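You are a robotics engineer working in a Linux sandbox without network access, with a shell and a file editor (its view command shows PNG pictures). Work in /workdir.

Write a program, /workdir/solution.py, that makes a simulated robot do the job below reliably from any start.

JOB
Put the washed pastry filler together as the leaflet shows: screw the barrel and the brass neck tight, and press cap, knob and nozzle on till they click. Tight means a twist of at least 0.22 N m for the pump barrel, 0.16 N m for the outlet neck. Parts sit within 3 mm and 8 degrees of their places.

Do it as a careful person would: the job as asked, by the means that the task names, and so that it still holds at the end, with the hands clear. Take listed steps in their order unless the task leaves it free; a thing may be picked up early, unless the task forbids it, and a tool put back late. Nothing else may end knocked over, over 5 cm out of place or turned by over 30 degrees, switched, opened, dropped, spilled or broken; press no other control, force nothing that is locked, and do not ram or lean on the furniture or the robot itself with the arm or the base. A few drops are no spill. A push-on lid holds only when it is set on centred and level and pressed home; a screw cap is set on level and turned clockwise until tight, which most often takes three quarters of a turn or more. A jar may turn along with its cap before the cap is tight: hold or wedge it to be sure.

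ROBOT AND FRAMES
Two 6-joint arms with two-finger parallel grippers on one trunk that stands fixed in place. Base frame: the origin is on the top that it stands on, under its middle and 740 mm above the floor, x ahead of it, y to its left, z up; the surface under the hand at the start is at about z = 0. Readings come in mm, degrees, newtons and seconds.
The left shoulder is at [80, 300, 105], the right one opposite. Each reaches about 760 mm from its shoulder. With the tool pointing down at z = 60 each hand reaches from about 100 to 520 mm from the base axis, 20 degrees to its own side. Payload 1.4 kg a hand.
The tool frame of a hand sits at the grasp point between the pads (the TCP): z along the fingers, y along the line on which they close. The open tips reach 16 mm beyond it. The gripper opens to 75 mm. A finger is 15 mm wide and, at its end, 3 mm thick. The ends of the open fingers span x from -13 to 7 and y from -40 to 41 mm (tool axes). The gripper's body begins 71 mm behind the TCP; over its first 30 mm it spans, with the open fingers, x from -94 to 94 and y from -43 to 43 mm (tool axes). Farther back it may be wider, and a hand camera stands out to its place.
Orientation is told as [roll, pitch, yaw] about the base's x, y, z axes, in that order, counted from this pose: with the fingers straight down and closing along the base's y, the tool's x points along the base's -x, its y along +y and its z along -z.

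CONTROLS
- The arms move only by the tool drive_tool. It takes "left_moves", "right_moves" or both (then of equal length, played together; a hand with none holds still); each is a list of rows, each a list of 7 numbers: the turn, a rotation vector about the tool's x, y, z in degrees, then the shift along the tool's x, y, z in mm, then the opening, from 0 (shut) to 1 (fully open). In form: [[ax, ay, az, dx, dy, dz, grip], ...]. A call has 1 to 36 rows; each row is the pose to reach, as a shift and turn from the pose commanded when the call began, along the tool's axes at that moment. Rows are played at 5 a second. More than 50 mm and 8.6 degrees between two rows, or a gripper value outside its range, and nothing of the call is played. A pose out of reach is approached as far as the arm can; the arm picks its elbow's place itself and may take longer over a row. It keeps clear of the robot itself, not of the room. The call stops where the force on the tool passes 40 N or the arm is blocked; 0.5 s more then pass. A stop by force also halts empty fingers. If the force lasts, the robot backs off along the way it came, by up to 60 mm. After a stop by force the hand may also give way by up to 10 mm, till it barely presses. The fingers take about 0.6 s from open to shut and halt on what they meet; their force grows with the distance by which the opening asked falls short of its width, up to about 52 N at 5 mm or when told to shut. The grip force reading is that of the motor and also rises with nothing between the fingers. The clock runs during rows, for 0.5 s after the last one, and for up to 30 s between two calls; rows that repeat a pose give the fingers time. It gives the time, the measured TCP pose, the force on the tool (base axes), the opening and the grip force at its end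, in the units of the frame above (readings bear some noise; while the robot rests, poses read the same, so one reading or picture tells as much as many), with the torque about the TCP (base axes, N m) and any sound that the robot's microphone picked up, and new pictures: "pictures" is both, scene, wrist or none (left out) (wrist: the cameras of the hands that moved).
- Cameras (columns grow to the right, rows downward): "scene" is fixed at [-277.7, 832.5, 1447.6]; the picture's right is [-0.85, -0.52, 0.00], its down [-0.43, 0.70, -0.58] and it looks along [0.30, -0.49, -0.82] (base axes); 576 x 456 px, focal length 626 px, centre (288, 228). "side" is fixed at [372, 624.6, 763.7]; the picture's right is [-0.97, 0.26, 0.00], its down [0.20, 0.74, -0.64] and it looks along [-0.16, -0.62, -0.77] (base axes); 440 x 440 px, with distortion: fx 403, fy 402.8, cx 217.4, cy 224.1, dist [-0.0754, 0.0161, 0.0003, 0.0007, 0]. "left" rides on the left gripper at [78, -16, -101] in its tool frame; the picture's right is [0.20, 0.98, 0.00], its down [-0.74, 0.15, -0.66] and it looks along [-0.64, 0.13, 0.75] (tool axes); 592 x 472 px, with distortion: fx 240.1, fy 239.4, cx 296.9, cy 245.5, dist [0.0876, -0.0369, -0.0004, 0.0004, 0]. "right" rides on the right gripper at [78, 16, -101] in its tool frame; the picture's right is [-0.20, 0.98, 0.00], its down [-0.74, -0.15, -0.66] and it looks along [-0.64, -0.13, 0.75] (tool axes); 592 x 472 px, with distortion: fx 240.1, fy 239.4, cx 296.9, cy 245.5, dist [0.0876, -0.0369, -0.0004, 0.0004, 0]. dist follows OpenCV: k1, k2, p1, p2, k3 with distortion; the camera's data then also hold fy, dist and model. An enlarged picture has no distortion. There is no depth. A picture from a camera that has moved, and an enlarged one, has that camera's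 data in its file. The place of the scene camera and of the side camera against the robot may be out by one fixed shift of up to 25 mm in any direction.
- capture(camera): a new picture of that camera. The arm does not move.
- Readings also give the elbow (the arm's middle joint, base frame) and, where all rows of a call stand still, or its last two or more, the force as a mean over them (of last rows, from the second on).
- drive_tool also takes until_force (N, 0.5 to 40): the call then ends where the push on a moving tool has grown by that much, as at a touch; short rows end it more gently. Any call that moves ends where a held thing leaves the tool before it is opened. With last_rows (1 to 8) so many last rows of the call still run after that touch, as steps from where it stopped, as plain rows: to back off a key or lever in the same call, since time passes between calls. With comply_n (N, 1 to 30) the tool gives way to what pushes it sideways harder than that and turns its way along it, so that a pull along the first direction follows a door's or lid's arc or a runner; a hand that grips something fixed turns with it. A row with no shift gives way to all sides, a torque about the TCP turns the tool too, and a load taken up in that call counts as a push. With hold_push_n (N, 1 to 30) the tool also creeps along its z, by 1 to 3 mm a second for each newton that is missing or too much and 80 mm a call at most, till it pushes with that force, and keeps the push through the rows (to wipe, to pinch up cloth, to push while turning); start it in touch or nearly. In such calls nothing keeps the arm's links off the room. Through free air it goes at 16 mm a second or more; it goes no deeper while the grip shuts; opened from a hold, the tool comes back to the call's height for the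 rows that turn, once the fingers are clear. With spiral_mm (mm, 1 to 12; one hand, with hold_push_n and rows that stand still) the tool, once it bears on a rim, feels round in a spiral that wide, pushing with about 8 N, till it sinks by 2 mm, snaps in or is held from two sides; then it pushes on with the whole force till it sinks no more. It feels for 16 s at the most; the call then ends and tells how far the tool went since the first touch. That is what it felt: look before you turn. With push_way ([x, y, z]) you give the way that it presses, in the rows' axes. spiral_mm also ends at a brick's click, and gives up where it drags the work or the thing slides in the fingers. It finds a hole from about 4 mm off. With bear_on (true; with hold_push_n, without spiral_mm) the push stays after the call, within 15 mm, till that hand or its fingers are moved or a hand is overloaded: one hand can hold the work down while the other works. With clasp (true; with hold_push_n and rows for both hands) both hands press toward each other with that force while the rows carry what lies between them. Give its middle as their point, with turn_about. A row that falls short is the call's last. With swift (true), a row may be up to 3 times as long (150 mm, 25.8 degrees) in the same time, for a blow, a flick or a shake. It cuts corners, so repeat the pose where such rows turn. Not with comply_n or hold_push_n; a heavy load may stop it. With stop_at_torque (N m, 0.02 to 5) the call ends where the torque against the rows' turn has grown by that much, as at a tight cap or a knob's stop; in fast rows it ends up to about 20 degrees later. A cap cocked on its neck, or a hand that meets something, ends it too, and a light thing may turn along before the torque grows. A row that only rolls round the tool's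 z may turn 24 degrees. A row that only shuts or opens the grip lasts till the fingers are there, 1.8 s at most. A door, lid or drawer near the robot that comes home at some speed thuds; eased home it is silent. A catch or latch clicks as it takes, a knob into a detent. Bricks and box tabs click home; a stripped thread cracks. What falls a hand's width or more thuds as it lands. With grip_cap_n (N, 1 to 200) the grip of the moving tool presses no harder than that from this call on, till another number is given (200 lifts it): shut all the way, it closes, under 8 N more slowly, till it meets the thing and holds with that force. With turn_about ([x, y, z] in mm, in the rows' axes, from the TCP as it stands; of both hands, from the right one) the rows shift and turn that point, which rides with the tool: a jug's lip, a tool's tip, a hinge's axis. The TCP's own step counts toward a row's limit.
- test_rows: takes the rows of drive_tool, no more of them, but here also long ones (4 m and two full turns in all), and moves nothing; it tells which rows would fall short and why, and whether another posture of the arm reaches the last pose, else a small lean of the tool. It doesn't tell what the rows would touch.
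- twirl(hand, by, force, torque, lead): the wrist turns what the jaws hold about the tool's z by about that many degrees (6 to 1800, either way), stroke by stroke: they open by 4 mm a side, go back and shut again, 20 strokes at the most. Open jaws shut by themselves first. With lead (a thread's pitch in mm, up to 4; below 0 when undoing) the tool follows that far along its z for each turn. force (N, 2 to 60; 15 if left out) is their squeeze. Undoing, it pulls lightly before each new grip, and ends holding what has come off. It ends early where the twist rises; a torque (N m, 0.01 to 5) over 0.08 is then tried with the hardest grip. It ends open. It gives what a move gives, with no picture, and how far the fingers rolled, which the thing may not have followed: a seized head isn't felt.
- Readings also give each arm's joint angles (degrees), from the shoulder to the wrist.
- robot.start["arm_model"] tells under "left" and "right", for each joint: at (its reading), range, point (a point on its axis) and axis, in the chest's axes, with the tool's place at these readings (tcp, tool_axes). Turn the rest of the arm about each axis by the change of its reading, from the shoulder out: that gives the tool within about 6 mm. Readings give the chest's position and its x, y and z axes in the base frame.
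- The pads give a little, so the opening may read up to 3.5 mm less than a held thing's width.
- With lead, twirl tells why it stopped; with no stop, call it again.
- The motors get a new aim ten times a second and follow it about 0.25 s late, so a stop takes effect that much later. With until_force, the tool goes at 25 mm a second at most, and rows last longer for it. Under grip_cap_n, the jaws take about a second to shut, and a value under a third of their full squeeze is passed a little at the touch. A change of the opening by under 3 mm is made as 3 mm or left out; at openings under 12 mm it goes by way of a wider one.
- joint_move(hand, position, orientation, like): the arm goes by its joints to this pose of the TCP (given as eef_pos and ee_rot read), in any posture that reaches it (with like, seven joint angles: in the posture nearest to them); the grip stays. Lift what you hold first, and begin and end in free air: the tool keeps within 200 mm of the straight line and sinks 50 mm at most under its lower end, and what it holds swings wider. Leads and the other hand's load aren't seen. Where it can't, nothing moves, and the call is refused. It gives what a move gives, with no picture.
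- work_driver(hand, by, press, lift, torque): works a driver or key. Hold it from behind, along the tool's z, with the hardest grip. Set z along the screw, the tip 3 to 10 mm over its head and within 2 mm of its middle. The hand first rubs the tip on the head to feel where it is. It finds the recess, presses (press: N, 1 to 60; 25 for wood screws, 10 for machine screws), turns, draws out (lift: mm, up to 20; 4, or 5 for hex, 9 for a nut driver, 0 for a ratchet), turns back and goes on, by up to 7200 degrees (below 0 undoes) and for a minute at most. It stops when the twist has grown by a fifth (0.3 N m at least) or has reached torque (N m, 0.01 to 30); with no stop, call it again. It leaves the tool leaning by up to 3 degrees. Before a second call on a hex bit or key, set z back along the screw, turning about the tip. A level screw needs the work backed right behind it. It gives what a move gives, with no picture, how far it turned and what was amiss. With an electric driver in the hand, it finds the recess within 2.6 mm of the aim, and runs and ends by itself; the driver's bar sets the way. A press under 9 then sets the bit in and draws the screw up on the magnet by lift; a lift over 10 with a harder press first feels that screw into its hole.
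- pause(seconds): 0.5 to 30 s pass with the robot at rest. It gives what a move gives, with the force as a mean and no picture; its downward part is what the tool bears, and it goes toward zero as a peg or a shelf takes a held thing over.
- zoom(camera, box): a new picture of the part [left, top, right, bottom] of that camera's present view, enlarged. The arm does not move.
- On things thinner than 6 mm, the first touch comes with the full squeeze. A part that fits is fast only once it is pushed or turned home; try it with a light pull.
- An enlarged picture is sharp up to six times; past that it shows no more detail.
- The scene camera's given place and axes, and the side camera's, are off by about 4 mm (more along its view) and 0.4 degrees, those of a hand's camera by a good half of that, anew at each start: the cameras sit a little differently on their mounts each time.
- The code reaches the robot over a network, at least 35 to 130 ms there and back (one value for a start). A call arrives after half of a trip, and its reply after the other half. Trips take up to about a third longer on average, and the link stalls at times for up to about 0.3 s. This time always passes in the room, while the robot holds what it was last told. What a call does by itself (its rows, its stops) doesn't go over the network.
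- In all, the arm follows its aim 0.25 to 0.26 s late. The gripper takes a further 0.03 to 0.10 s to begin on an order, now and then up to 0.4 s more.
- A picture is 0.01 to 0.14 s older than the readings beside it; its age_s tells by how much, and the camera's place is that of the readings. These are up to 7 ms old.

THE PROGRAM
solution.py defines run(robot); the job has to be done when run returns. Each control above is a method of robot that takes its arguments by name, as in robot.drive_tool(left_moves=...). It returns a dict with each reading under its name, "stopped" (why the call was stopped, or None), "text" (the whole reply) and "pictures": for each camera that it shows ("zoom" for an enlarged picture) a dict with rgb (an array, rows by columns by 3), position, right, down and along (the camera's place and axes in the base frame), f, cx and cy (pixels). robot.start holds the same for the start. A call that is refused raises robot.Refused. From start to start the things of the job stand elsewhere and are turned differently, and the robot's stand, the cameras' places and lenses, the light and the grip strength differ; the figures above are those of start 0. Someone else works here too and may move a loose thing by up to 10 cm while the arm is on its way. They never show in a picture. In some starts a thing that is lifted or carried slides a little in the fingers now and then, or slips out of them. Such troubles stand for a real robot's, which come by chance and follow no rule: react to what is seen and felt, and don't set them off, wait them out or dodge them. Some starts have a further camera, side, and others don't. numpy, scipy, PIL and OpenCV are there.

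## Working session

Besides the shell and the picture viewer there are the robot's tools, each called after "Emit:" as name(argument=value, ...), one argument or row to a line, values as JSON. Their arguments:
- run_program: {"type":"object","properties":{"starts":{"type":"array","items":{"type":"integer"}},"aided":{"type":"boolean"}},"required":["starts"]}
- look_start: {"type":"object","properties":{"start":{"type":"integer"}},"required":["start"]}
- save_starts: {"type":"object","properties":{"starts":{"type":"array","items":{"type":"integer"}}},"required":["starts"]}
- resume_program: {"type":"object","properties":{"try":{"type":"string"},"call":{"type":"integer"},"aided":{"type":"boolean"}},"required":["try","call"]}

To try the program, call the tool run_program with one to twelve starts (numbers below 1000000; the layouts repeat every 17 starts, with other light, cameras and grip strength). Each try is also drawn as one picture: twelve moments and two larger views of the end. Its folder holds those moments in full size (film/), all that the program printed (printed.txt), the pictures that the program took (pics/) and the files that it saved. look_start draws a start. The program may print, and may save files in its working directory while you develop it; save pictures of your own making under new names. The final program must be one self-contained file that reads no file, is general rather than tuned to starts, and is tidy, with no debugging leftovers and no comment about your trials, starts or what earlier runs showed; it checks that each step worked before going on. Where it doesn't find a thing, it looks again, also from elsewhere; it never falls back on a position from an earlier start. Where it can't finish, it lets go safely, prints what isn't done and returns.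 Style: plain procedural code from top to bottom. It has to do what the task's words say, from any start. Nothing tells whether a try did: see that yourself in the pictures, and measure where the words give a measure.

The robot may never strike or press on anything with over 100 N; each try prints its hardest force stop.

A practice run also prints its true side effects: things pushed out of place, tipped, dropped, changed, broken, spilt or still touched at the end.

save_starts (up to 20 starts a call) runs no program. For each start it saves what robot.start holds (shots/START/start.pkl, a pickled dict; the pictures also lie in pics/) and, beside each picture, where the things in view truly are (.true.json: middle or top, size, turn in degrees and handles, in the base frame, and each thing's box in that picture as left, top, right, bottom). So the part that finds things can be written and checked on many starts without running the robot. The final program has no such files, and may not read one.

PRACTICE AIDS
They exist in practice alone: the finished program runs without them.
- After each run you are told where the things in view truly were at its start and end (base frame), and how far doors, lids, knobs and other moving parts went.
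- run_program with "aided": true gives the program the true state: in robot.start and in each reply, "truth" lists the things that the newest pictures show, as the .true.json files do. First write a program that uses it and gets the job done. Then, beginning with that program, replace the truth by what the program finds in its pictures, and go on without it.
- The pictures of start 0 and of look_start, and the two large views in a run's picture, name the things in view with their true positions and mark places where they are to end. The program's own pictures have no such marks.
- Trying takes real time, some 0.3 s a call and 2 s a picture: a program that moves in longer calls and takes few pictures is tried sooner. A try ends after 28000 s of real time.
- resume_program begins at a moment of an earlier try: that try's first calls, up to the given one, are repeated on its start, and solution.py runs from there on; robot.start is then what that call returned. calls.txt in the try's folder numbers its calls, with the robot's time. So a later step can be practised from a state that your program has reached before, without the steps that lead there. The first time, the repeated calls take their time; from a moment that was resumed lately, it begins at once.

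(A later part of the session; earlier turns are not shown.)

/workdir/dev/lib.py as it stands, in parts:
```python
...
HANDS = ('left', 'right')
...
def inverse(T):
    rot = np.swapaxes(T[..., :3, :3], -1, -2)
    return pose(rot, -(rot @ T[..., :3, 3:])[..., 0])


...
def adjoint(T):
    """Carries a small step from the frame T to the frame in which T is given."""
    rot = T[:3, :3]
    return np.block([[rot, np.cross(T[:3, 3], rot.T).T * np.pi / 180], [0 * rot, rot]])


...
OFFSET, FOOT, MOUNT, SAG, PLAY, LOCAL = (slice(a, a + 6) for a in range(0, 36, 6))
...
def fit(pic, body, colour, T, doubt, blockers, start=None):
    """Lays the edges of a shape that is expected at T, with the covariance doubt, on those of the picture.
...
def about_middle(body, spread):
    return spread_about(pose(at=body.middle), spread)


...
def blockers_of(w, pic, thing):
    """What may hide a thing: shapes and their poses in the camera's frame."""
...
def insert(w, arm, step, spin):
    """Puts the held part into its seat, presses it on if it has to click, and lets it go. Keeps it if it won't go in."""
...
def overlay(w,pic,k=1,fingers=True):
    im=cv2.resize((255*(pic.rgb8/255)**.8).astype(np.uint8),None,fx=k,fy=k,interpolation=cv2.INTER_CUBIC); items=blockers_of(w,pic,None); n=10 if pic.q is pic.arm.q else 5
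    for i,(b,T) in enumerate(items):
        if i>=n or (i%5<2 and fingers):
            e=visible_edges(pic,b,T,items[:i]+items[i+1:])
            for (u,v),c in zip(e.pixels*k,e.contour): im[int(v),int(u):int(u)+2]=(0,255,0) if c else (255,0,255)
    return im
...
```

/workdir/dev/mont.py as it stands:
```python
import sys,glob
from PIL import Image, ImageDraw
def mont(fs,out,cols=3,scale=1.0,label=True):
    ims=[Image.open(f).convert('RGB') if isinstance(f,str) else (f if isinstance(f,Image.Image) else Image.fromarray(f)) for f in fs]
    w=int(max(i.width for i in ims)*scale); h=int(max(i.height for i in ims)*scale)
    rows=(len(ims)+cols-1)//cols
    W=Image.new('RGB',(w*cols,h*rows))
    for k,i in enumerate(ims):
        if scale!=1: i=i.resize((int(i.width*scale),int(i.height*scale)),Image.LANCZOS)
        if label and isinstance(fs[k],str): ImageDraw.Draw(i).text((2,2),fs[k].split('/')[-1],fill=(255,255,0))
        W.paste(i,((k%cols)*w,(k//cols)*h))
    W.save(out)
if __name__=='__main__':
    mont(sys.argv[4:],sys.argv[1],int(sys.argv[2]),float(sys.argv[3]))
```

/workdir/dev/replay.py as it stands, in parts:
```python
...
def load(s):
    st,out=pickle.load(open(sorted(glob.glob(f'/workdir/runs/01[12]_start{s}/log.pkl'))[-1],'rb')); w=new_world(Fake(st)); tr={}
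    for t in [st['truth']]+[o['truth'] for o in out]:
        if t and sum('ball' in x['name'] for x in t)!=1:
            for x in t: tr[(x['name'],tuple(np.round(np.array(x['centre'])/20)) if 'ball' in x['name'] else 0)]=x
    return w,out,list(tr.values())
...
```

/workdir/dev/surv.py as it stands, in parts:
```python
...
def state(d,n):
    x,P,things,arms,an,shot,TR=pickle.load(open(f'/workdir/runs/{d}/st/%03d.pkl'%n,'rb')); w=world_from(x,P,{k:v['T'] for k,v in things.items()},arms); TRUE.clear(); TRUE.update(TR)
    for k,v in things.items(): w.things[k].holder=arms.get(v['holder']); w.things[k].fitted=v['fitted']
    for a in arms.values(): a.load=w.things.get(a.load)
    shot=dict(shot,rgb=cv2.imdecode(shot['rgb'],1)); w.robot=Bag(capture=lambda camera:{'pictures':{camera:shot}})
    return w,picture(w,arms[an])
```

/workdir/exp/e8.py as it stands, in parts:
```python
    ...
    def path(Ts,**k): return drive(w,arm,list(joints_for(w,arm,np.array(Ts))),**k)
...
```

View /tmp/m.png

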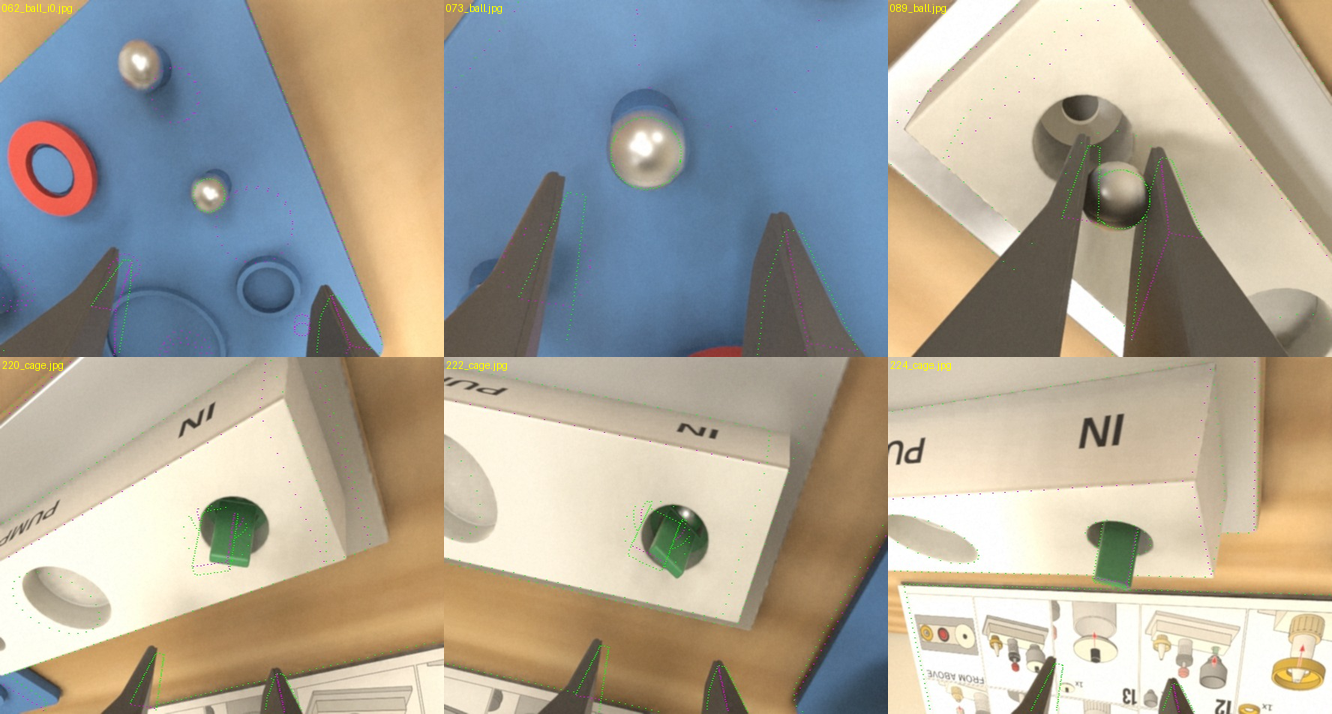

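```bash
cd /workdir && cat dev/surv.py | head -40; head -24 runs/029_start62/log.txt | cut -c1-150; cat > /tmp/t7.py <<'E'
import sys,glob,os; sys.path.insert(0,'/workdir/dev')
from surv import *
run=sys.argv[1]; a=int(sys.argv[2]); hi=int(sys.argv[3])
for f in sorted(glob.glob(f'/workdir/runs/{run}/st/*.pkl'),key=lambda f:int(os.path.basename(f)[:-4])):
    n=int(os.path.basename(f)[:-4])
    if n>hi: break
    x,P,things,arms,an,shot,TR=pickle.load(open(f,'rb'))
    if an==HANDS[a]:
        s=x[36*a:36*a+36]; sd=np.sqrt(np.diag(P))[36*a:36*a+36]
        print(n,'off',s[OFFSET].round(1),'foot',s[FOOT].round(1),'mount',s[MOUNT].round(1),sd[MOUNT].round(1),'sag',s[SAG].round(1)[1:5])
E
OMP_NUM_THREADS=1 python3 /tmp/t7.py 029_start62 0 130
```

```text
from lib import *
from mont import mont
import glob
def world_from(x,P,things,arms):
    w=Bag(robot=None,arms=arms,things={},x=x,P=P)
    for i,name in enumerate(NAMES):
        kind=name.rstrip(' 2'); w.things[name]=Bag(name=name,kind=kind,body=SHAPES[kind],colour=LOOKS[kind][0],slots=np.arange(6)+72+6*i,T=things.get(name),holder=None,fitted=False,tried=[],not_at=[],fast=False)
    w.base=w.things['base']; w.things['stand'].T=np.eye(4)
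    n=72+6*len(NAMES); w.x=np.r_[x,np.zeros(n-len(x))]; w.P=np.pad(P,(0,n-len(P))); return w
def survey_of(d,name='survey'):
    x,P,things,arms,pics,TR=pickle.load(open(f'/workdir/runs/{d}/{name}.pkl','rb')); w=world_from(x,P,things,arms); TRUE.clear(); TRUE.update(TR)
    for p in pics:
        p.rgb=cv2.imdecode(p.png,1).astype(np.float32)/255; p.lab=cv2.cvtColor(p.rgb,cv2.COLOR_RGB2Lab); p.colour=None; p.rgb8=cv2.imdecode(p.png,1); l=np.log(p.rgb+.02); p.chroma=(l[...,::2]-l[...,1:2]-getattr(p,'cast',0)).astype(np.float16); p.arm=arms[p.arm]; p.q=p.q.copy()
    w.pics=pics; return w
def state(d,n):
    x,P,things,arms,an,shot,TR=pickle.load(open(f'/workdir/runs/{d}/st/%03d.pkl'%n,'rb')); w=world_from(x,P,{k:v['T'] for k,v in things.items()},arms); TRUE.clear(); TRUE.update(TR)
    for k,v in things.items(): w.things[k].holder=arms.get(v['holder']); w.things[k].fitted=v['fitted']
    for a in arms.values(): a.load=w.things.get(a.load)
    shot=dict(shot,rgb=cv2.imdecode(shot['rgb'],1)); w.robot=Bag(capture=lambda camera:{'pictures':{camera:shot}})
    return w,picture(w,arms[an])
[24|36] pin left ((base 0.73))
[26|43] pin left ((hopper board 0.40) (pump board 0.44))
[29|52] pin right ((base 0.71))
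[31|58] pin right ((hopper board 0.43))
[57|122] collar 0.67 [ 3.3 -5.3  6.3] tilt 2/0
[57|124] gasket 0 None
[57|132] knob 0.61 [-4.2 -0.1 -6.7] tilt 53/0
[57|137] cage 0.71 [-9.7  0.7 -0.5] tilt 102/103
[57|143] neck 0.44 [ 0.6 -2.9  1.9] tilt 91/90
[57|156] cover 0.49 [-15.9   0.1   3.7] tilt 0/0
[57|168] hopper 0.41 [-3.1  3.7 14.9] tilt 1/0
[57|175] cap 0.54 [ 2.8 -2.1  2.9] tilt 1/0
[57|187] barrel 0.50 [ 2.5 -0.4  2.9] tilt 90/90
[57|195] nozzle 0.68 [2.3 1.  3.3] tilt 100/101
[57|202] piston 0.65 [ 2.8 -0.4  4.6] tilt 1/0
[57|209] ball 0.62 [-1.7  0.2  0. ] tilt 1/0
[57|213] ball 2 0.37 [ -1.8 181.4  -7.5] tilt 0/0
[57|213] == CP 57 ball 
[62|229] inspect ball [269.7 256.8 27.2] 0.37 [-7.8 13.  -5.4] tilt 1/0
[62|230] plan ball left lean 0 G [-1.0 0.0 19.0] first 20.52 last 6.48 onward 6.48 0
[65|235]   see ball (0.16 1 1.26 [-4.1 -3.6 0.1 -0.0 0.0 -0.1]) 0 [-7.8 13.  -5.4] tilt 1/0
[65|236]   see ball (0.07 1 0.71 [-5.8 3.2 -1.5 0.2 0.5 0.3]) 0 [-7.8 13.  -5.4] tilt 1/0
[66|236] == CP 66 ball 
[70|242] inspect ball [282.4 263.1 21.8] 0.45 [-4.1  8.6 -4.1] tilt 1/0
3 off [0. 0. 0. 0. 0. 0.] foot [0. 0. 0. 0. 0. 0.] mount [0. 0. 0. 0. 0. 0.] [2.5 2.5 2.5 0.3 0.3 0.3] sag [0.  0.3 0.5 0.3]
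4 off [0. 0. 0. 0. 0. 0.] foot [0. 0. 0. 0. 0. 0.] mount [0. 0. 0. 0. 0. 0.] [2.5 2.5 2.5 0.3 0.3 0.3] sag [0.  0.3 0.5 0.3]
6 off [0. 0. 0. 0. 0. 0.] foot [0. 0. 0. 0. 0. 0.] mount [0. 0. 0. 0. 0. 0.] [2.5 2.5 2.5 0.3 0.3 0.3] sag [0.  0.3 0.5 0.3]
7 off [0. 0. 0. 0. 0. 0.] foot [0. 0. 0. 0. 0. 0.] mount [0. 0. 0. 0. 0. 0.] [2.5 2.5 2.5 0.3 0.3 0.3] sag [0.  0.3 0.5 0.3]
9 off [0. 0. 0. 0. 0. 0.] foot [0. 0. 0. 0. 0. 0.] mount [0. 0. 0. 0. 0. 0.] [2.5 2.5 2.5 0.3 0.3 0.3] sag [0.  0.3 0.5 0.3]
10 off [0. 0. 0. 0. 0. 0.] foot [0. 0. 0. 0. 0. 0.] mount [0. 0. 0. 0. 0. 0.] [2.5 2.5 2.5 0.3 0.3 0.3] sag [0.  0.3 0.5 0.3]
24 off [0. 0. 0. 0. 0. 0.] foot [0. 0. 0. 0. 0. 0.] mount [0. 0. 0. 0. 0. 0.] [2.5 2.5 2.5 0.3 0.3 0.3] sag [0.  0.3 0.5 0.3]
26 off [-0.  -0.3 -1.5 -0.4  0.3  0.3] foot [-1.1  0.3  0.6 -0.1 -0.1 -0. ] mount [ 0.1  0.1 -0.2 -0.  -0.  -0. ] [2.5 2.5 2.4 0.3 0.3 0.3] sag [-0.   0.1  0.5  0.3]
34 off [ 0.7  1.7 -3.7 -0.1  1.4  0.3] foot [ 0.3  1.1  1.7  1.  -0.4  0.1] mount [ 0.2  0.5 -0.6  0.  -0.1 -0.1] [2.5 2.4 2.4 0.3 0.3 0.3] sag [ 0.1 -0.   0.4  0.3]
36 off [ 0.5  1.7 -3.8 -0.2  1.3 -0.6] foot [-0.6  2.1  2.   1.2 -0.3  0. ] mount [ 0.2  0.7 -0.6  0.1 -0.  -0.1] [2.5 2.4 2.4 0.3 0.3 0.3] sag [ 0.1 -0.1  0.4  0.3]
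38 off [ 0.6  1.5 -3.1 -0.2  1.5 -0.8] foot [ 0.7  2.7  1.2  1.7 -0.7  0. ] mount [ 0.1 -1.1 -1.4  0.1 -0.  -0. ] [2.4 2.4 2.4 0.3 0.3 0.3] sag [ 0.1 -0.1  0.3  0.2]
40 off [ 0.7  1.6 -3.1 -0.4  1.3 -0.6] foot [ 0.1  3.1  1.5  1.6 -0.6  0.1] mount [-0.6 -2.7 -2.3  0.3  0.1  0.1] [2.1 2.1 2.3 0.2 0.3 0.3] sag [ 0.1 -0.1  0.4  0.1]
42 off [ 0.8  1.5 -3.  -0.5  1.4 -1. ] foot [-1.   4.4  1.   1.6 -0.5  0.1] mount [-2.8 -5.4 -3.5  0.1  0.   0.1] [1.1 1.5 2.1 0.2 0.2 0.3] sag [-0.1 -0.1  0.3  0.1]
44 off [ 0.9  1.3 -3.  -1.   1.6 -0.8] foot [-1.2  4.3  1.5  1.6 -0.3  0.1] mount [-3.2 -5.  -3.9 -0.   0.1  0.3] [1.1 1.4 2.  0.2 0.2 0.3] sag [-0.  -0.1  0.3  0.2]
46 off [ 0.9  1.4 -2.9 -1.1  1.5 -1. ] foot [-1.4  4.5  1.4  1.6 -0.3  0.1] mount [-3.  -5.1 -4.1  0.   0.1  0.2] [1.1 1.4 2.  0.2 0.2 0.3] sag [-0.  -0.1  0.3  0.3]
48 off [ 0.9  1.4 -2.9 -1.1  1.5 -1. ] foot [-1.4  4.5  1.4  1.6 -0.3  0.1] mount [-3.  -5.1 -4.1  0.   0.1  0.2] [1.1 1.4 2.  0.2 0.2 0.3] sag [-0.  -0.1  0.3  0.3]
60 off [ 0.4  1.4 -2.7 -1.4  1.3 -1.4] foot [-1.3  7.4  1.5  1.6 -0.4  0. ] mount [-3.7 -4.  -4.7  0.2  0.1  0.3] [1.  1.4 2.  0.2 0.2 0.2] sag [-0.1 -0.1  0.2  0.3]
62 off [ 0.4  1.4 -2.9 -1.3  1.3 -1.3] foot [-1.4  7.4  1.2  1.6 -0.4  0. ] mount [-3.7 -4.  -4.6  0.2  0.1  0.3] [1.  1.3 1.9 0.2 0.2 0.2] sag [-0.1 -0.   0.2  0.3]
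65 off [ 0.4  1.4 -2.9 -1.3  1.3 -1.3] foot [-1.4  7.4  1.2  1.6 -0.4  0. ] mount [-3.7 -4.  -4.6  0.2  0.1  0.3] [1.  1.3 1.9 0.2 0.2 0.2] sag [-0.1 -0.   0.2  0.3]
68 off [ 0.4  1.4 -2.9 -1.3  1.3 -1.3] foot [-1.4  7.4  1.2  1.6 -0.4  0. ] mount [-3.7 -4.  -4.6  0.2  0.1  0.3] [1.  1.3 1.9 0.2 0.2 0.2] sag [-0.1 -0.   0.2  0.3]
70 off [ 0.6  1.6 -3.3 -1.   1.4 -1. ] foot [-1.4  7.   0.5  1.6 -0.3  0.1] mount [-2.7 -3.5 -4.5  0.2  0.1  0.2] [0.9 1.3 1.9 0.2 0.2 0.2] sag [-0.1 -0.   0.2  0.3]
73 off [ 0.6  1.7 -4.3 -1.3  1.2 -1.1] foot [-1.5  7.   0.3  1.6 -0.4  0.1] mount [-2.6 -2.6 -6.   0.1  0.2  0.2] [0.9 1.2 1.4 0.1 0.2 0.2] sag [-0.1  0.2  0.1  0.1]
76 off [ 0.4  1.7 -4.4 -1.2  1.3 -1. ] foot [ 4.6  6.9  0.1  1.6 -0.4  0. ] mount [-2.5 -2.7 -6.   0.1  0.2  0.2] [0.9 1.2 1.4 0.1 0.2 0.2] sag [-0.1  0.3  0.1  0.1]
83 off [ 0.4  1.7 -4.2 -1.3  1.3 -1. ] foot [ 4.4  7.1  0.3  1.6 -0.4  0. ] mount [-2.5 -2.7 -6.   0.1  0.2  0.2] [0.9 1.2 1.4 0.1 0.2 0.2] sag [-0.1  0.2  0.2  0.1]
86 off [ 0.5  1.8 -4.5 -1.3  1.3 -1.1] foot [ 2.4  7.  -0.4  1.6 -0.4  0. ] mount [-1.9 -2.5 -6.6  0.1  0.2  0.3] [0.8 1.  1.2 0.1 0.2 0.2] sag [-0.1  0.3  0.4  0.1]
89 off [ 0.5  1.7 -4.4 -1.7  1.3 -1. ] foot [ 2.9  7.1  1.4  1.6 -0.4  0. ] mount [-2.  -2.4 -6.5  0.1  0.2  0.3] [0.7 1.  1.2 0.1 0.2 0.2] sag [-0.1  0.3  0.3  0.1]
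98 off [ 0.5  1.7 -4.3 -1.9  1.3 -1. ] foot [ 2.9  7.1  2.1  1.6 -0.4  0. ] mount [-2.  -2.4 -6.5  0.1  0.2  0.3] [0.7 1.  1.2 0.1 0.2 0.2] sag [-0.1  0.4  0.3  0.1]
100 off [ 0.4  1.7 -4.3 -1.9  1.3 -1.1] foot [ 2.9  7.4  2.6  1.6 -0.5  0. ] mount [-2.1 -2.4 -6.2  0.2  0.2  0.3] [0.7 1.  1.2 0.1 0.2 0.2] sag [-0.1  0.4  0.3  0.1]
102 off [ 0.4  1.7 -4.3 -1.9  1.3 -1.1] foot [ 2.9  7.4  2.6  1.6 -0.5  0. ] mount [-2.1 -2.4 -6.2  0.2  0.2  0.3] [0.7 1.  1.2 0.1 0.2 0.2] sag [-0.1  0.4  0.3  0.1]
104 off [ 0.4  1.7 -4.3 -1.9  1.3 -1.1] foot [ 2.9  7.4  2.6  1.6 -0.5  0. ] mount [-2.1 -2.4 -6.2  0.2  0.2  0.3] [0.7 1.  1.2 0.1 0.2 0.2] sag [-0.1  0.4  0.3  0.1]
106 off [ 0.4  1.6 -4.2 -2.   1.3 -1.2] foot [ 3.1  7.6  2.8  1.6 -0.4  0. ] mount [-2.  -2.2 -6.   0.2  0.2  0.3] [0.7 1.  1.2 0.1 0.2 0.2] sag [-0.1  0.4  0.2  0.1]
108 off [ 0.4  1.6 -4.1 -2.1  1.3 -1.1] foot [ 3.4  7.4  2.9  1.6 -0.4  0. ] mount [-2.1 -1.9 -6.3  0.2  0.2  0.4] [0.7 0.9 1.1 0.1 0.2 0.2] sag [-0.1  0.4  0.2  0.2]
110 off [ 0.4  1.6 -4.1 -2.1  1.3 -1.1] foot [ 3.4  7.4  2.9  1.6 -0.4  0. ] mount [-2.1 -1.9 -6.3  0.2  0.2  0.4] [0.7 0.9 1.1 0.1 0.2 0.2] sag [-0.1  0.4  0.2  0.2]
112 off [ 0.4  1.5 -3.9 -2.1  1.3 -1.2] foot [ 3.5  7.5  2.7  1.7 -0.5  0. ] mount [-2.2 -1.8 -6.3  0.2  0.2  0.4] [0.7 0.9 1.1 0.1 0.2 0.2] sag [-0.1  0.3  0.2  0.1]
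114 off [ 0.4  1.5 -3.9 -2.1  1.3 -1.2] foot [ 3.5  7.5  2.7  1.7 -0.5  0. ] mount [-2.2 -1.8 -6.3  0.2  0.2  0.4] [0.7 0.9 1.1 0.1 0.2 0.2] sag [-0.1  0.3  0.2  0.1]
116 off [ 0.4  1.5 -3.9 -2.1  1.3 -1.2] foot [ 3.6  7.5  2.6  1.6 -0.5  0. ] mount [-2.2 -1.7 -6.3  0.2  0.2  0.4] [0.7 0.9 1.1 0.1 0.2 0.2] sag [-0.1  0.3  0.2  0.1]
118 off [ 0.4  1.5 -3.9 -2.1  1.3 -1.2] foot [ 3.6  7.5  2.6  1.6 -0.5  0. ] mount [-2.2 -1.7 -6.3  0.2  0.2  0.4] [0.7 0.9 1.1 0.1 0.2 0.2] sag [-0.1  0.3  0.2  0.1]
120 off [ 0.3  1.4 -3.7 -2.   1.3 -1.2] foot [ 3.9  7.7  2.4  1.6 -0.5  0. ] mount [-2.2 -1.7 -6.2  0.2  0.2  0.4] [0.7 0.9 1.1 0.1 0.2 0.2] sag [-0.1  0.3  0.1  0.1]
122 off [ 0.4  1.6 -4.  -2.   1.3 -1.1] foot [ 3.   7.4  2.6  1.6 -0.5  0. ] mount [-2.2 -1.9 -5.7  0.2  0.2  0.4] [0.7 0.9 1.  0.1 0.2 0.2] sag [-0.1  0.3  0.3  0.1]
125 off [ 0.4  1.6 -4.1 -2.   1.3 -1.1] foot [ 3.   7.4  2.4  1.6 -0.5  0. ] mount [-2.2 -1.8 -5.9  0.2  0.2  0.4] [0.7 0.9 0.9 0.1 0.2 0.2] sag [-0.1  0.3  0.3  0.1]
128 off [ 0.5  1.7 -4.5 -2.1  1.3 -1.1] foot [ 2.8  7.4  2.4  1.6 -0.5  0. ] mount [-2.2 -1.7 -6.   0.2  0.2  0.4] [0.7 0.9 0.9 0.1 0.2 0.2] sag [-0.1  0.4  0.4  0.1]
```

```bash
cd /workdir && for r in runs/02[3469]_*; do echo "$(basename $r) $(grep ' pin ' $r/log.txt | sed 's/.*pin //; s/board//g; s/[()]//g' | tr '\n' '|')"; done; cat > /tmp/t8.py <<'E'
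import sys,glob,os; sys.path.insert(0,'/workdir/dev')
from surv import *
for r in sorted(glob.glob('/workdir/runs/02[3469]_*')):
    fs=sorted(glob.glob(r+'/st/*.pkl'),key=lambda f:int(os.path.basename(f)[:-4]))
    x,P=pickle.load(open(fs[12],'rb'))[:2]; x2=pickle.load(open(fs[-1],'rb'))[0]
    sd=np.sqrt(np.diag(P))
    print(os.path.basename(r),*[(x[36*a:][MOUNT][:3].round(1),sd[36*a:][MOUNT][:3].round(1),x2[36*a:][MOUNT][:3].round(1)) for a in (0,1)])
E
OMP_NUM_THREADS=1 python3 /tmp/t8.py | sed 's/array//g; s/[(),]//g; s/  */ /g'
```

```text
023_start0 left base 0.77|left hopper  0.60 pump  0.44|right base 0.72|right pump  0.64|
023_start1 left base 0.73|left hopper  0.50 pump  0.50|right base 0.70|right pump  0.65|
023_start2 right base 0.66|right hopper  0.49 pump  0.64|left base 0.75|left hopper  0.59|
023_start4 left base 0.76|left hopper  0.49 pump  0.42|right base 0.71|right pump  0.59|
023_start5 left base 0.63|left hopper  0.58 pump  0.48|right base 0.74|right pump  0.66|
023_start6 right base 0.67|right hopper  0.46 pump  0.63|left base 0.70|left hopper  0.58|
024_start17 left base 0.78|left hopper  0.60 pump  0.46|right base 0.72|right pump  0.63|
024_start19 right base 0.64|right hopper  0.51 pump  0.63|left base 0.75|left hopper  0.59|
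024_start21 right base 0.66|right hopper  0.45 pump  0.60|left base 0.75|left hopper  0.51|
024_start22 left base 0.69|left hopper  0.54 pump  0.47|right base 0.76|right pump  0.67|
024_start23 right base 0.69|right hopper  0.48 pump  0.64|left base 0.69|left hopper  0.58|
024_start25 left base 0.72|left hopper  0.55 pump  0.48|right base 0.72|right pump  0.64|
024_start26 right base 0.71|right hopper  0.41 pump  0.54|left base 0.71|left hopper  0.55|
024_start30 right base 0.65|right hopper  0.45 pump  0.59|left base 0.77|left hopper  0.58|
024_start31 right base 0.65|right hopper  0 pump  0.62|left base 0.72|left hopper  0.59|
024_start33 right base 0.68|right hopper  0.42 pump  0.60|left base 0.63|left hopper  0.56|
026_start36 right base 0.64|right hopper  0.49 pump  0.63|left base 0.72|left hopper  0.49|
026_start37 left base 0.75|left hopper  0.51 pump  0.44|right base 0.71|right pump  0.64|
026_start38 left base 0.75|left hopper  0.46 pump  0.46|right base 0.68|right hopper  0.43|
026_start39 left base 0.65|left hopper  0.52 pump  0.48|right base 0.73|right pump  0.64|
026_start40 right base 0.68|right hopper  0.45 pump  0.63|left base 0.71|left hopper  0.56|
026_start41 left base 0.72|left hopper  0.49 pump  0.49|right base 0.70|right pump  0.68|
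026_start43 right base 0.70|right hopper  0 pump  0.55|left base 0.70|left hopper  0.53|
026_start44 left base 0.76|left hopper  0.50 pump  0.44|right base 0.69|right pump  0.60|
026_start45 left base 0.73|left hopper  0.53 pump  0.47|right base 0.71|right pump  0.59|
026_start46 left base 0.62|left hopper  0.52 pump  0.51|right base 0.70|right pump  0.64|
026_start49 left base 0.75|left hopper  0.54 pump  0.48|right base 0.72|right pump  0.66|
026_start50 right base 0.69|right hopper  0.40 pump  0.63|left base 0.66|left hopper  0.53|
029_start51 left base 0.77|left hopper  0.55 pump  0.42|right base 0.72|right pump  0.65|
029_start52 left base 0.72|left hopper  0.44 pump  0.51|right base 0.70|right hopper  0.47|
029_start53 right base 0.65|right hopper  0.51 pump  0.67|left base 0.72|left hopper  0.56|
029_start54 left base 0.76|left hopper  0.50 pump  0.43|right base 0.72|right pump  0.60|
029_start55 right base 0.67|right hopper  0.42 pump  0.58|left base 0.76|left hopper  0.44|
029_start56 left base 0.71|left hopper  0.52 pump  0.48|right base 0.76|right pump  0.66|
029_start58 left base 0.70|left hopper  0.53 pump  0.48|right base 0.69|right pump  0.68|
029_start59 left base 0.71|left hopper  0.51 pump  0.48|right base 0.72|right pump  0.65|
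029_start60 right base 0.71|right hopper  0.42 pump  0.55|left base 0.69|left hopper  0.51|
029_start62 left base 0.73|left hopper  0.40 pump  0.44|right base 0.71|right hopper  0.43|
029_start64 right base 0.64|right hopper  0.42 pump  0.59|left base 0.76|left hopper  0.55|
029_start65 right base 0.65|right hopper  0.39 pump  0.64|left base 0.73|left hopper  0.55|
023_start0 [0. 0. 0.] [2.5 2.5 2.5] [ 0.7 0.7 -3.4] [0. 0. 0.] [2.5 2.5 2.5] [1.9 2.2 3.4]
023_start1 [ 0.4 -1.2 -0.1] [0.8 0.9 2.3] [ 0.8 -1.7 -0.4] [0. 0. 0.] [2.5 2.5 2.5] [-1. -0.8 -2. ]
023_start2 [0. 0. 0.] [2.5 2.5 2.5] [-0.1 1.3 -1. ] [0. 0. 0.] [2.5 2.5 2.5] [-2.4 -0.9 -3.1]
023_start4 [1.3 1.2 0.7] [0.9 0.9 2.2] [0.9 0.7 1.7] [0. 0. 0.] [2.5 2.5 2.5] [-1.4 -0.7 -4.2]
023_start5 [0. 0. 0.] [2.5 2.5 2.5] [-0.7 0.1 1.5] [-1.8 1. 0.3] [0.7 0.9 2.3] [-2. 1.2 -3.2]
023_start6 [ 0.2 -4.6 -1. ] [0.7 0.8 2.4] [-0.3 -4.3 -5.8] [0. 0. 0.] [2.5 2.5 2.5] [ 0.5 -0.5 1.1]
024_start17 [-0.9 0.9 1.7] [0.5 0.6 0.4] [-1.5 0.5 1.4] [0. 0. 0.] [2.5 2.5 2.5] [ 0.4 -1.7 0.9]
024_start19 [0. 0. 0.] [2.5 2.5 2.5] [-0.3 2.1 -0.2] [0. 0. 0.] [2.5 2.5 2.5] [ 0.7 -1.2 2.7]
024_start21 [-0.1 -1.3 1.5] [0.6 0.6 0.5] [-0.1 -2.2 1.7] [-1.8 1. 0.9] [0.8 0.8 2.2] [-0.8 0.6 4.5]
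024_start22 [0. 0. 0.] [2.5 2.5 2.5] [ 1.5 -0.6 1.2] [-3.1 -1.9 0.5] [1. 0.9 2.3] [-4.4 -1.5 -2.4]
024_start23 [0. 0. 0.] [2.5 2.5 2.5] [-0.2 0.7 1.1] [0. 0. 0.] [2.5 2.5 2.5] [-1.3 -0.4 -5. ]
024_start25 [0. 0. 0.] [2.5 2.5 2.5] [-0.1 -0.4 -3.9] [0. 0. 0.] [2.5 2.5 2.5] [-0.5 0.9 -6.3]
024_start26 [0. 0. 0.] [2.5 2.5 2.5] [ 0. -1.1 -1.9] [0. 0. 0.] [2.5 2.5 2.5] [ 0.4 -0.7 -1.5]
024_start30 [-0.7 -0.4 5.2] [0.6 0.6 0.4] [-0.5 -0.5 5.7] [0. 0. 0.] [2.5 2.5 2.5] [-1.7 -0.4 -0.7]
024_start31 [0.7 1.7 4.9] [0.6 0.6 0.4] [0.3 1.3 5.4] [0.7 0.3 0.2] [0.8 0.8 2.2] [0.2 0.7 0.4]
024_start33 [0. 0. 0.] [2.5 2.5 2.5] [-0.2 1.5 1. ] [0. 0. 0.] [2.5 2.5 2.5] [-2.6 1.2 -0. ]
026_start36 [0. 0. 0.] [2.5 2.5 2.5] [ 1.9 2.7 -0.7] [0. 0. 0.] [2.5 2.5 2.5] [-2.3 1.6 0.4]
026_start37 [1.9 0.9 0.6] [0.9 0.9 2.2] [ 1.9 0.9 -0.8] [0. 0. 0.] [2.5 2.5 2.5] [ 0.1 3.5 -0.7]
026_start38 [ 1. -1.1 0.6] [0.6 0.7 1.1] [ 0.8 -1. -1.5] [0. 0. 0.] [2.5 2.5 2.5] [-0.7 0.6 -2.7]
026_start39 [0.7 0.1 0.2] [0.8 0.8 2.2] [ 0.7 0.2 -0.8] [-1. 0.5 0.4] [0.7 0.9 2.3] [-1.5 -0.6 1.5]
026_start40 [0. 0. 0.] [2.5 2.5 2.5] [0.6 1.8 0.4] [0. 0. 0.] [2.5 2.5 2.5] [-2.7 -0.8 -4.7]
026_start41 [0. 0. 0.] [2.5 2.5 2.5] [ 1.2 -1.5 0.7] [0. 0. 0.] [2.5 2.5 2.5] [ 2.4 -0. -2.3]
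026_start43 [0. 0. 0.] [2.5 2.5 2.5] [-0. 4. -1.3] [0. 0. 0.] [2.5 2.5 2.5] [-1.9 0.5 -0.3]
026_start44 [0. 0. 0.] [2.5 2.5 2.5] [ 0.2 -0.8 0.5] [0. 0. 0.] [2.5 2.5 2.5] [-1.4 -2.5 -2.1]
026_start45 [0. 0. 0.] [2.5 2.5 2.5] [-0. -1.3 -3.6] [0. 0. 0.] [2.5 2.5 2.5] [-0.1 1.4 -2.9]
026_start46 [ 1.3 -1.3 0.2] [0.8 0.9 2.4] [ 0.1 -1.9 3.6] [ 1. -2.1 -1.3] [0.7 0.7 0.8] [ 0.9 -2.3 -1.9]
026_start49 [1.3 0.1 0.6] [0.9 0.9 2.2] [0.7 0.2 2. ] [-1.3 -1.7 0.1] [0.9 0.9 2.3] [-1. -2.1 1.9]
026_start50 [ 0.8 -0.9 0.1] [0.9 0.9 2.3] [ 0.8 -0.9 0.1] [-0.4 -1.5 2.1] [0.7 0.7 0.8] [-0.3 -1.3 1.4]
029_start51 [0. 0. 0.] [2.5 2.5 2.5] [-0.6 -0.6 -7.7] [0. 0. 0.] [2.5 2.5 2.5] [0.2 1.6 1.4]
029_start52 [0. 0. 0.] [2.5 2.5 2.5] [-0.9 0.9 -3.3] [0. 0. 0.] [2.5 2.5 2.5] [ 0. -2.6 -5.6]
029_start53 [0. 0. 0.] [2.5 2.5 2.5] [-1.1 0. 0.2] [0. 0. 0.] [2.5 2.5 2.5] [1. 0.2 0.2]
029_start54 [0. 0. 0.] [2.5 2.5 2.5] [-0.5 0.1 -4.7] [-1.7 -2.1 0.1] [0.9 0.9 2.3] [-1.8 -1.7 -1.6]
029_start55 [-1.6 -0. -1.3] [0.7 0.8 2.2] [-2.6 -0.6 1.7] [0. 0. 0.] [2.5 2.5 2.5] [0.2 2.3 1.7]
029_start56 [ 0.5 -4.9 -0.8] [0.8 0.8 2.2] [ 0.3 -4.4 -2.5] [0. 0. 0.] [2.5 2.5 2.5] [ 0.1 2.6 -0.1]
029_start58 [0. 0. 0.] [2.5 2.5 2.5] [ 1.8 0.2 -2.9] [-3. 0.1 0.9] [0.8 0.9 2.3] [-2.9 0.6 1. ]
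029_start59 [0. 0. 0.] [2.5 2.5 2.5] [-0.7 1.2 1. ] [ 2.2 -1.2 0.1] [0.9 0.8 2.3] [ 2. -0.9 0.1]
029_start60 [0. 0. 0.] [2.5 2.5 2.5] [-0.5 0.2 0.5] [0. 0. 0.] [2.5 2.5 2.5] [-0.8 1.3 2.7]
029_start62 [0. 0. 0.] [2.5 2.5 2.5] [ 0.4 -1.9 -4.9] [0. 0. 0.] [2.5 2.5 2.5] [ 1.4 0.7 -3.1]
029_start64 [-1.2 -4.6 0.4] [0.5 0.6 0.5] [-1.9 -5. 0.4] [0. 0. 0.] [2.5 2.5 2.5] [-0.4 -0.2 1.6]
029_start65 [-0.2 1.5 5.6] [0.6 0.6 0.4] [-0.6 1.1 5.7] [0. 0. 0.] [2.5 2.5 2.5] [-1. 0.2 -1.2]
```

```bash
cd /workdir && cat > /tmp/t9.py <<'E'
import sys,glob,os; sys.path.insert(0,'/workdir/dev')
from surv import *
ims=[]
for run in sys.argv[1:]:
  for n in (4,7,10):
    w,pic=state(run,n); out=[]
    im0=overlay(w,pic)
    for side in (0,1):
        hand = blockers_of(w, pic, None)[:5]
        body, T = hand.pop(side)
        A = np.zeros((6, len(w.x)))
        A[:, pic.arm.slots[MOUNT]] = -adjoint(inverse(T))
        doubt = A @ w.P @ A.T + about_middle(body, [0.2] * 3 + [0.5] * 3)
        f = fit(pic, body, 'black', T, doubt, hand)
        out.append(f and (round(f.match,2),round(f.share,2),f.step.round(1)))
    print(run,n,pic.gap,out)
    cv2.imwrite('/tmp/f_%s_%d.jpg'%(run,n),im0[...,::-1]); ims.append('/tmp/f_%s_%d.jpg'%(run,n))
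os.system('python3 dev/mont.py /tmp/m.png 3 0.75 '+' '.join(ims))
E
OMP_NUM_THREADS=1 python3 /tmp/t9.py 029_start62 029_start51 029_start65
```

```text
029_start62 4 24.2 [(np.float64(0.28), np.float64(0.74), array([-0.7, -0.7, -0.5,  0.4, -0.2, -0.1])), (np.float64(0.27), np.float64(0.4), array([-0.8, -0.4, -0.5, -0.3, -0. ,  0. ]))]
029_start62 7 50.2 [(np.float64(0.27), np.float64(0.74), array([-0.9, -0.8, -0.2,  0.6, -0.3, -0.4])), (np.float64(0.25), np.float64(0.74), array([-1. , -0.1, -0.5, -0.3, -0.1,  0.4]))]
029_start62 10 75.0 [(np.float64(0.25), np.float64(0.75), array([-1. , -1. ,  0.1,  0.5, -0.3, -0.4])), (np.float64(0.3), np.float64(0.73), array([-1. , -0. , -0.4, -0.3, -0.1,  0.3]))]
029_start51 4 23.9 [(np.float64(0.3), np.float64(0.55), array([-2.1,  0.3, -1. ,  0.4, -0.2, -0.4])), (np.float64(0.29), np.float64(0.53), array([-2.5,  1. , -0.7, -1. , -0. ,  0.4]))]
029_start51 7 49.9 [(np.float64(0.27), np.float64(0.72), array([-2.3, -0.2, -0.7,  0.4, -0.2, -0.5])), (np.float64(0.22), np.float64(0.74), array([-2.1,  1.8, -0.9, -0.3, -0.1,  0.1]))]
029_start51 10 74.9 [(np.float64(0.27), np.float64(0.7), array([-2.4, -0.7, -0.4,  0.3, -0.2, -0.5])), (np.float64(0.27), np.float64(0.74), array([-2.3,  2.3, -0.5, -0.3, -0.1,  0.3]))]
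029_start65 4 23.5 [(np.float64(0.28), np.float64(0.62), array([ 2. ,  0.7,  0.7,  0.4, -0.1,  0. ])), (np.float64(0.61), np.float64(0.51), array([ 1.9, -0.5,  0.9, -0.6,  0. ,  0. ]))]
029_start65 7 49.5 [(np.float64(0.69), np.float64(0.59), array([ 2.3,  0.3, -3.7,  0.3, -0.3, -0.1])), (np.float64(0.55), np.float64(0.59), array([ 0.7, -0.3, -1.1, -0.4, -0.1,  0.1]))]
029_start65 10 74.5 [(np.float64(0.67), np.float64(0.78), array([ 0.1,  0. , -0.2,  0.4, -0.2, -0.2])), (np.float64(0.62), np.float64(0.76), array([ 0.1, -0. , -0.2, -0.4, -0.1,  0.4]))]
```

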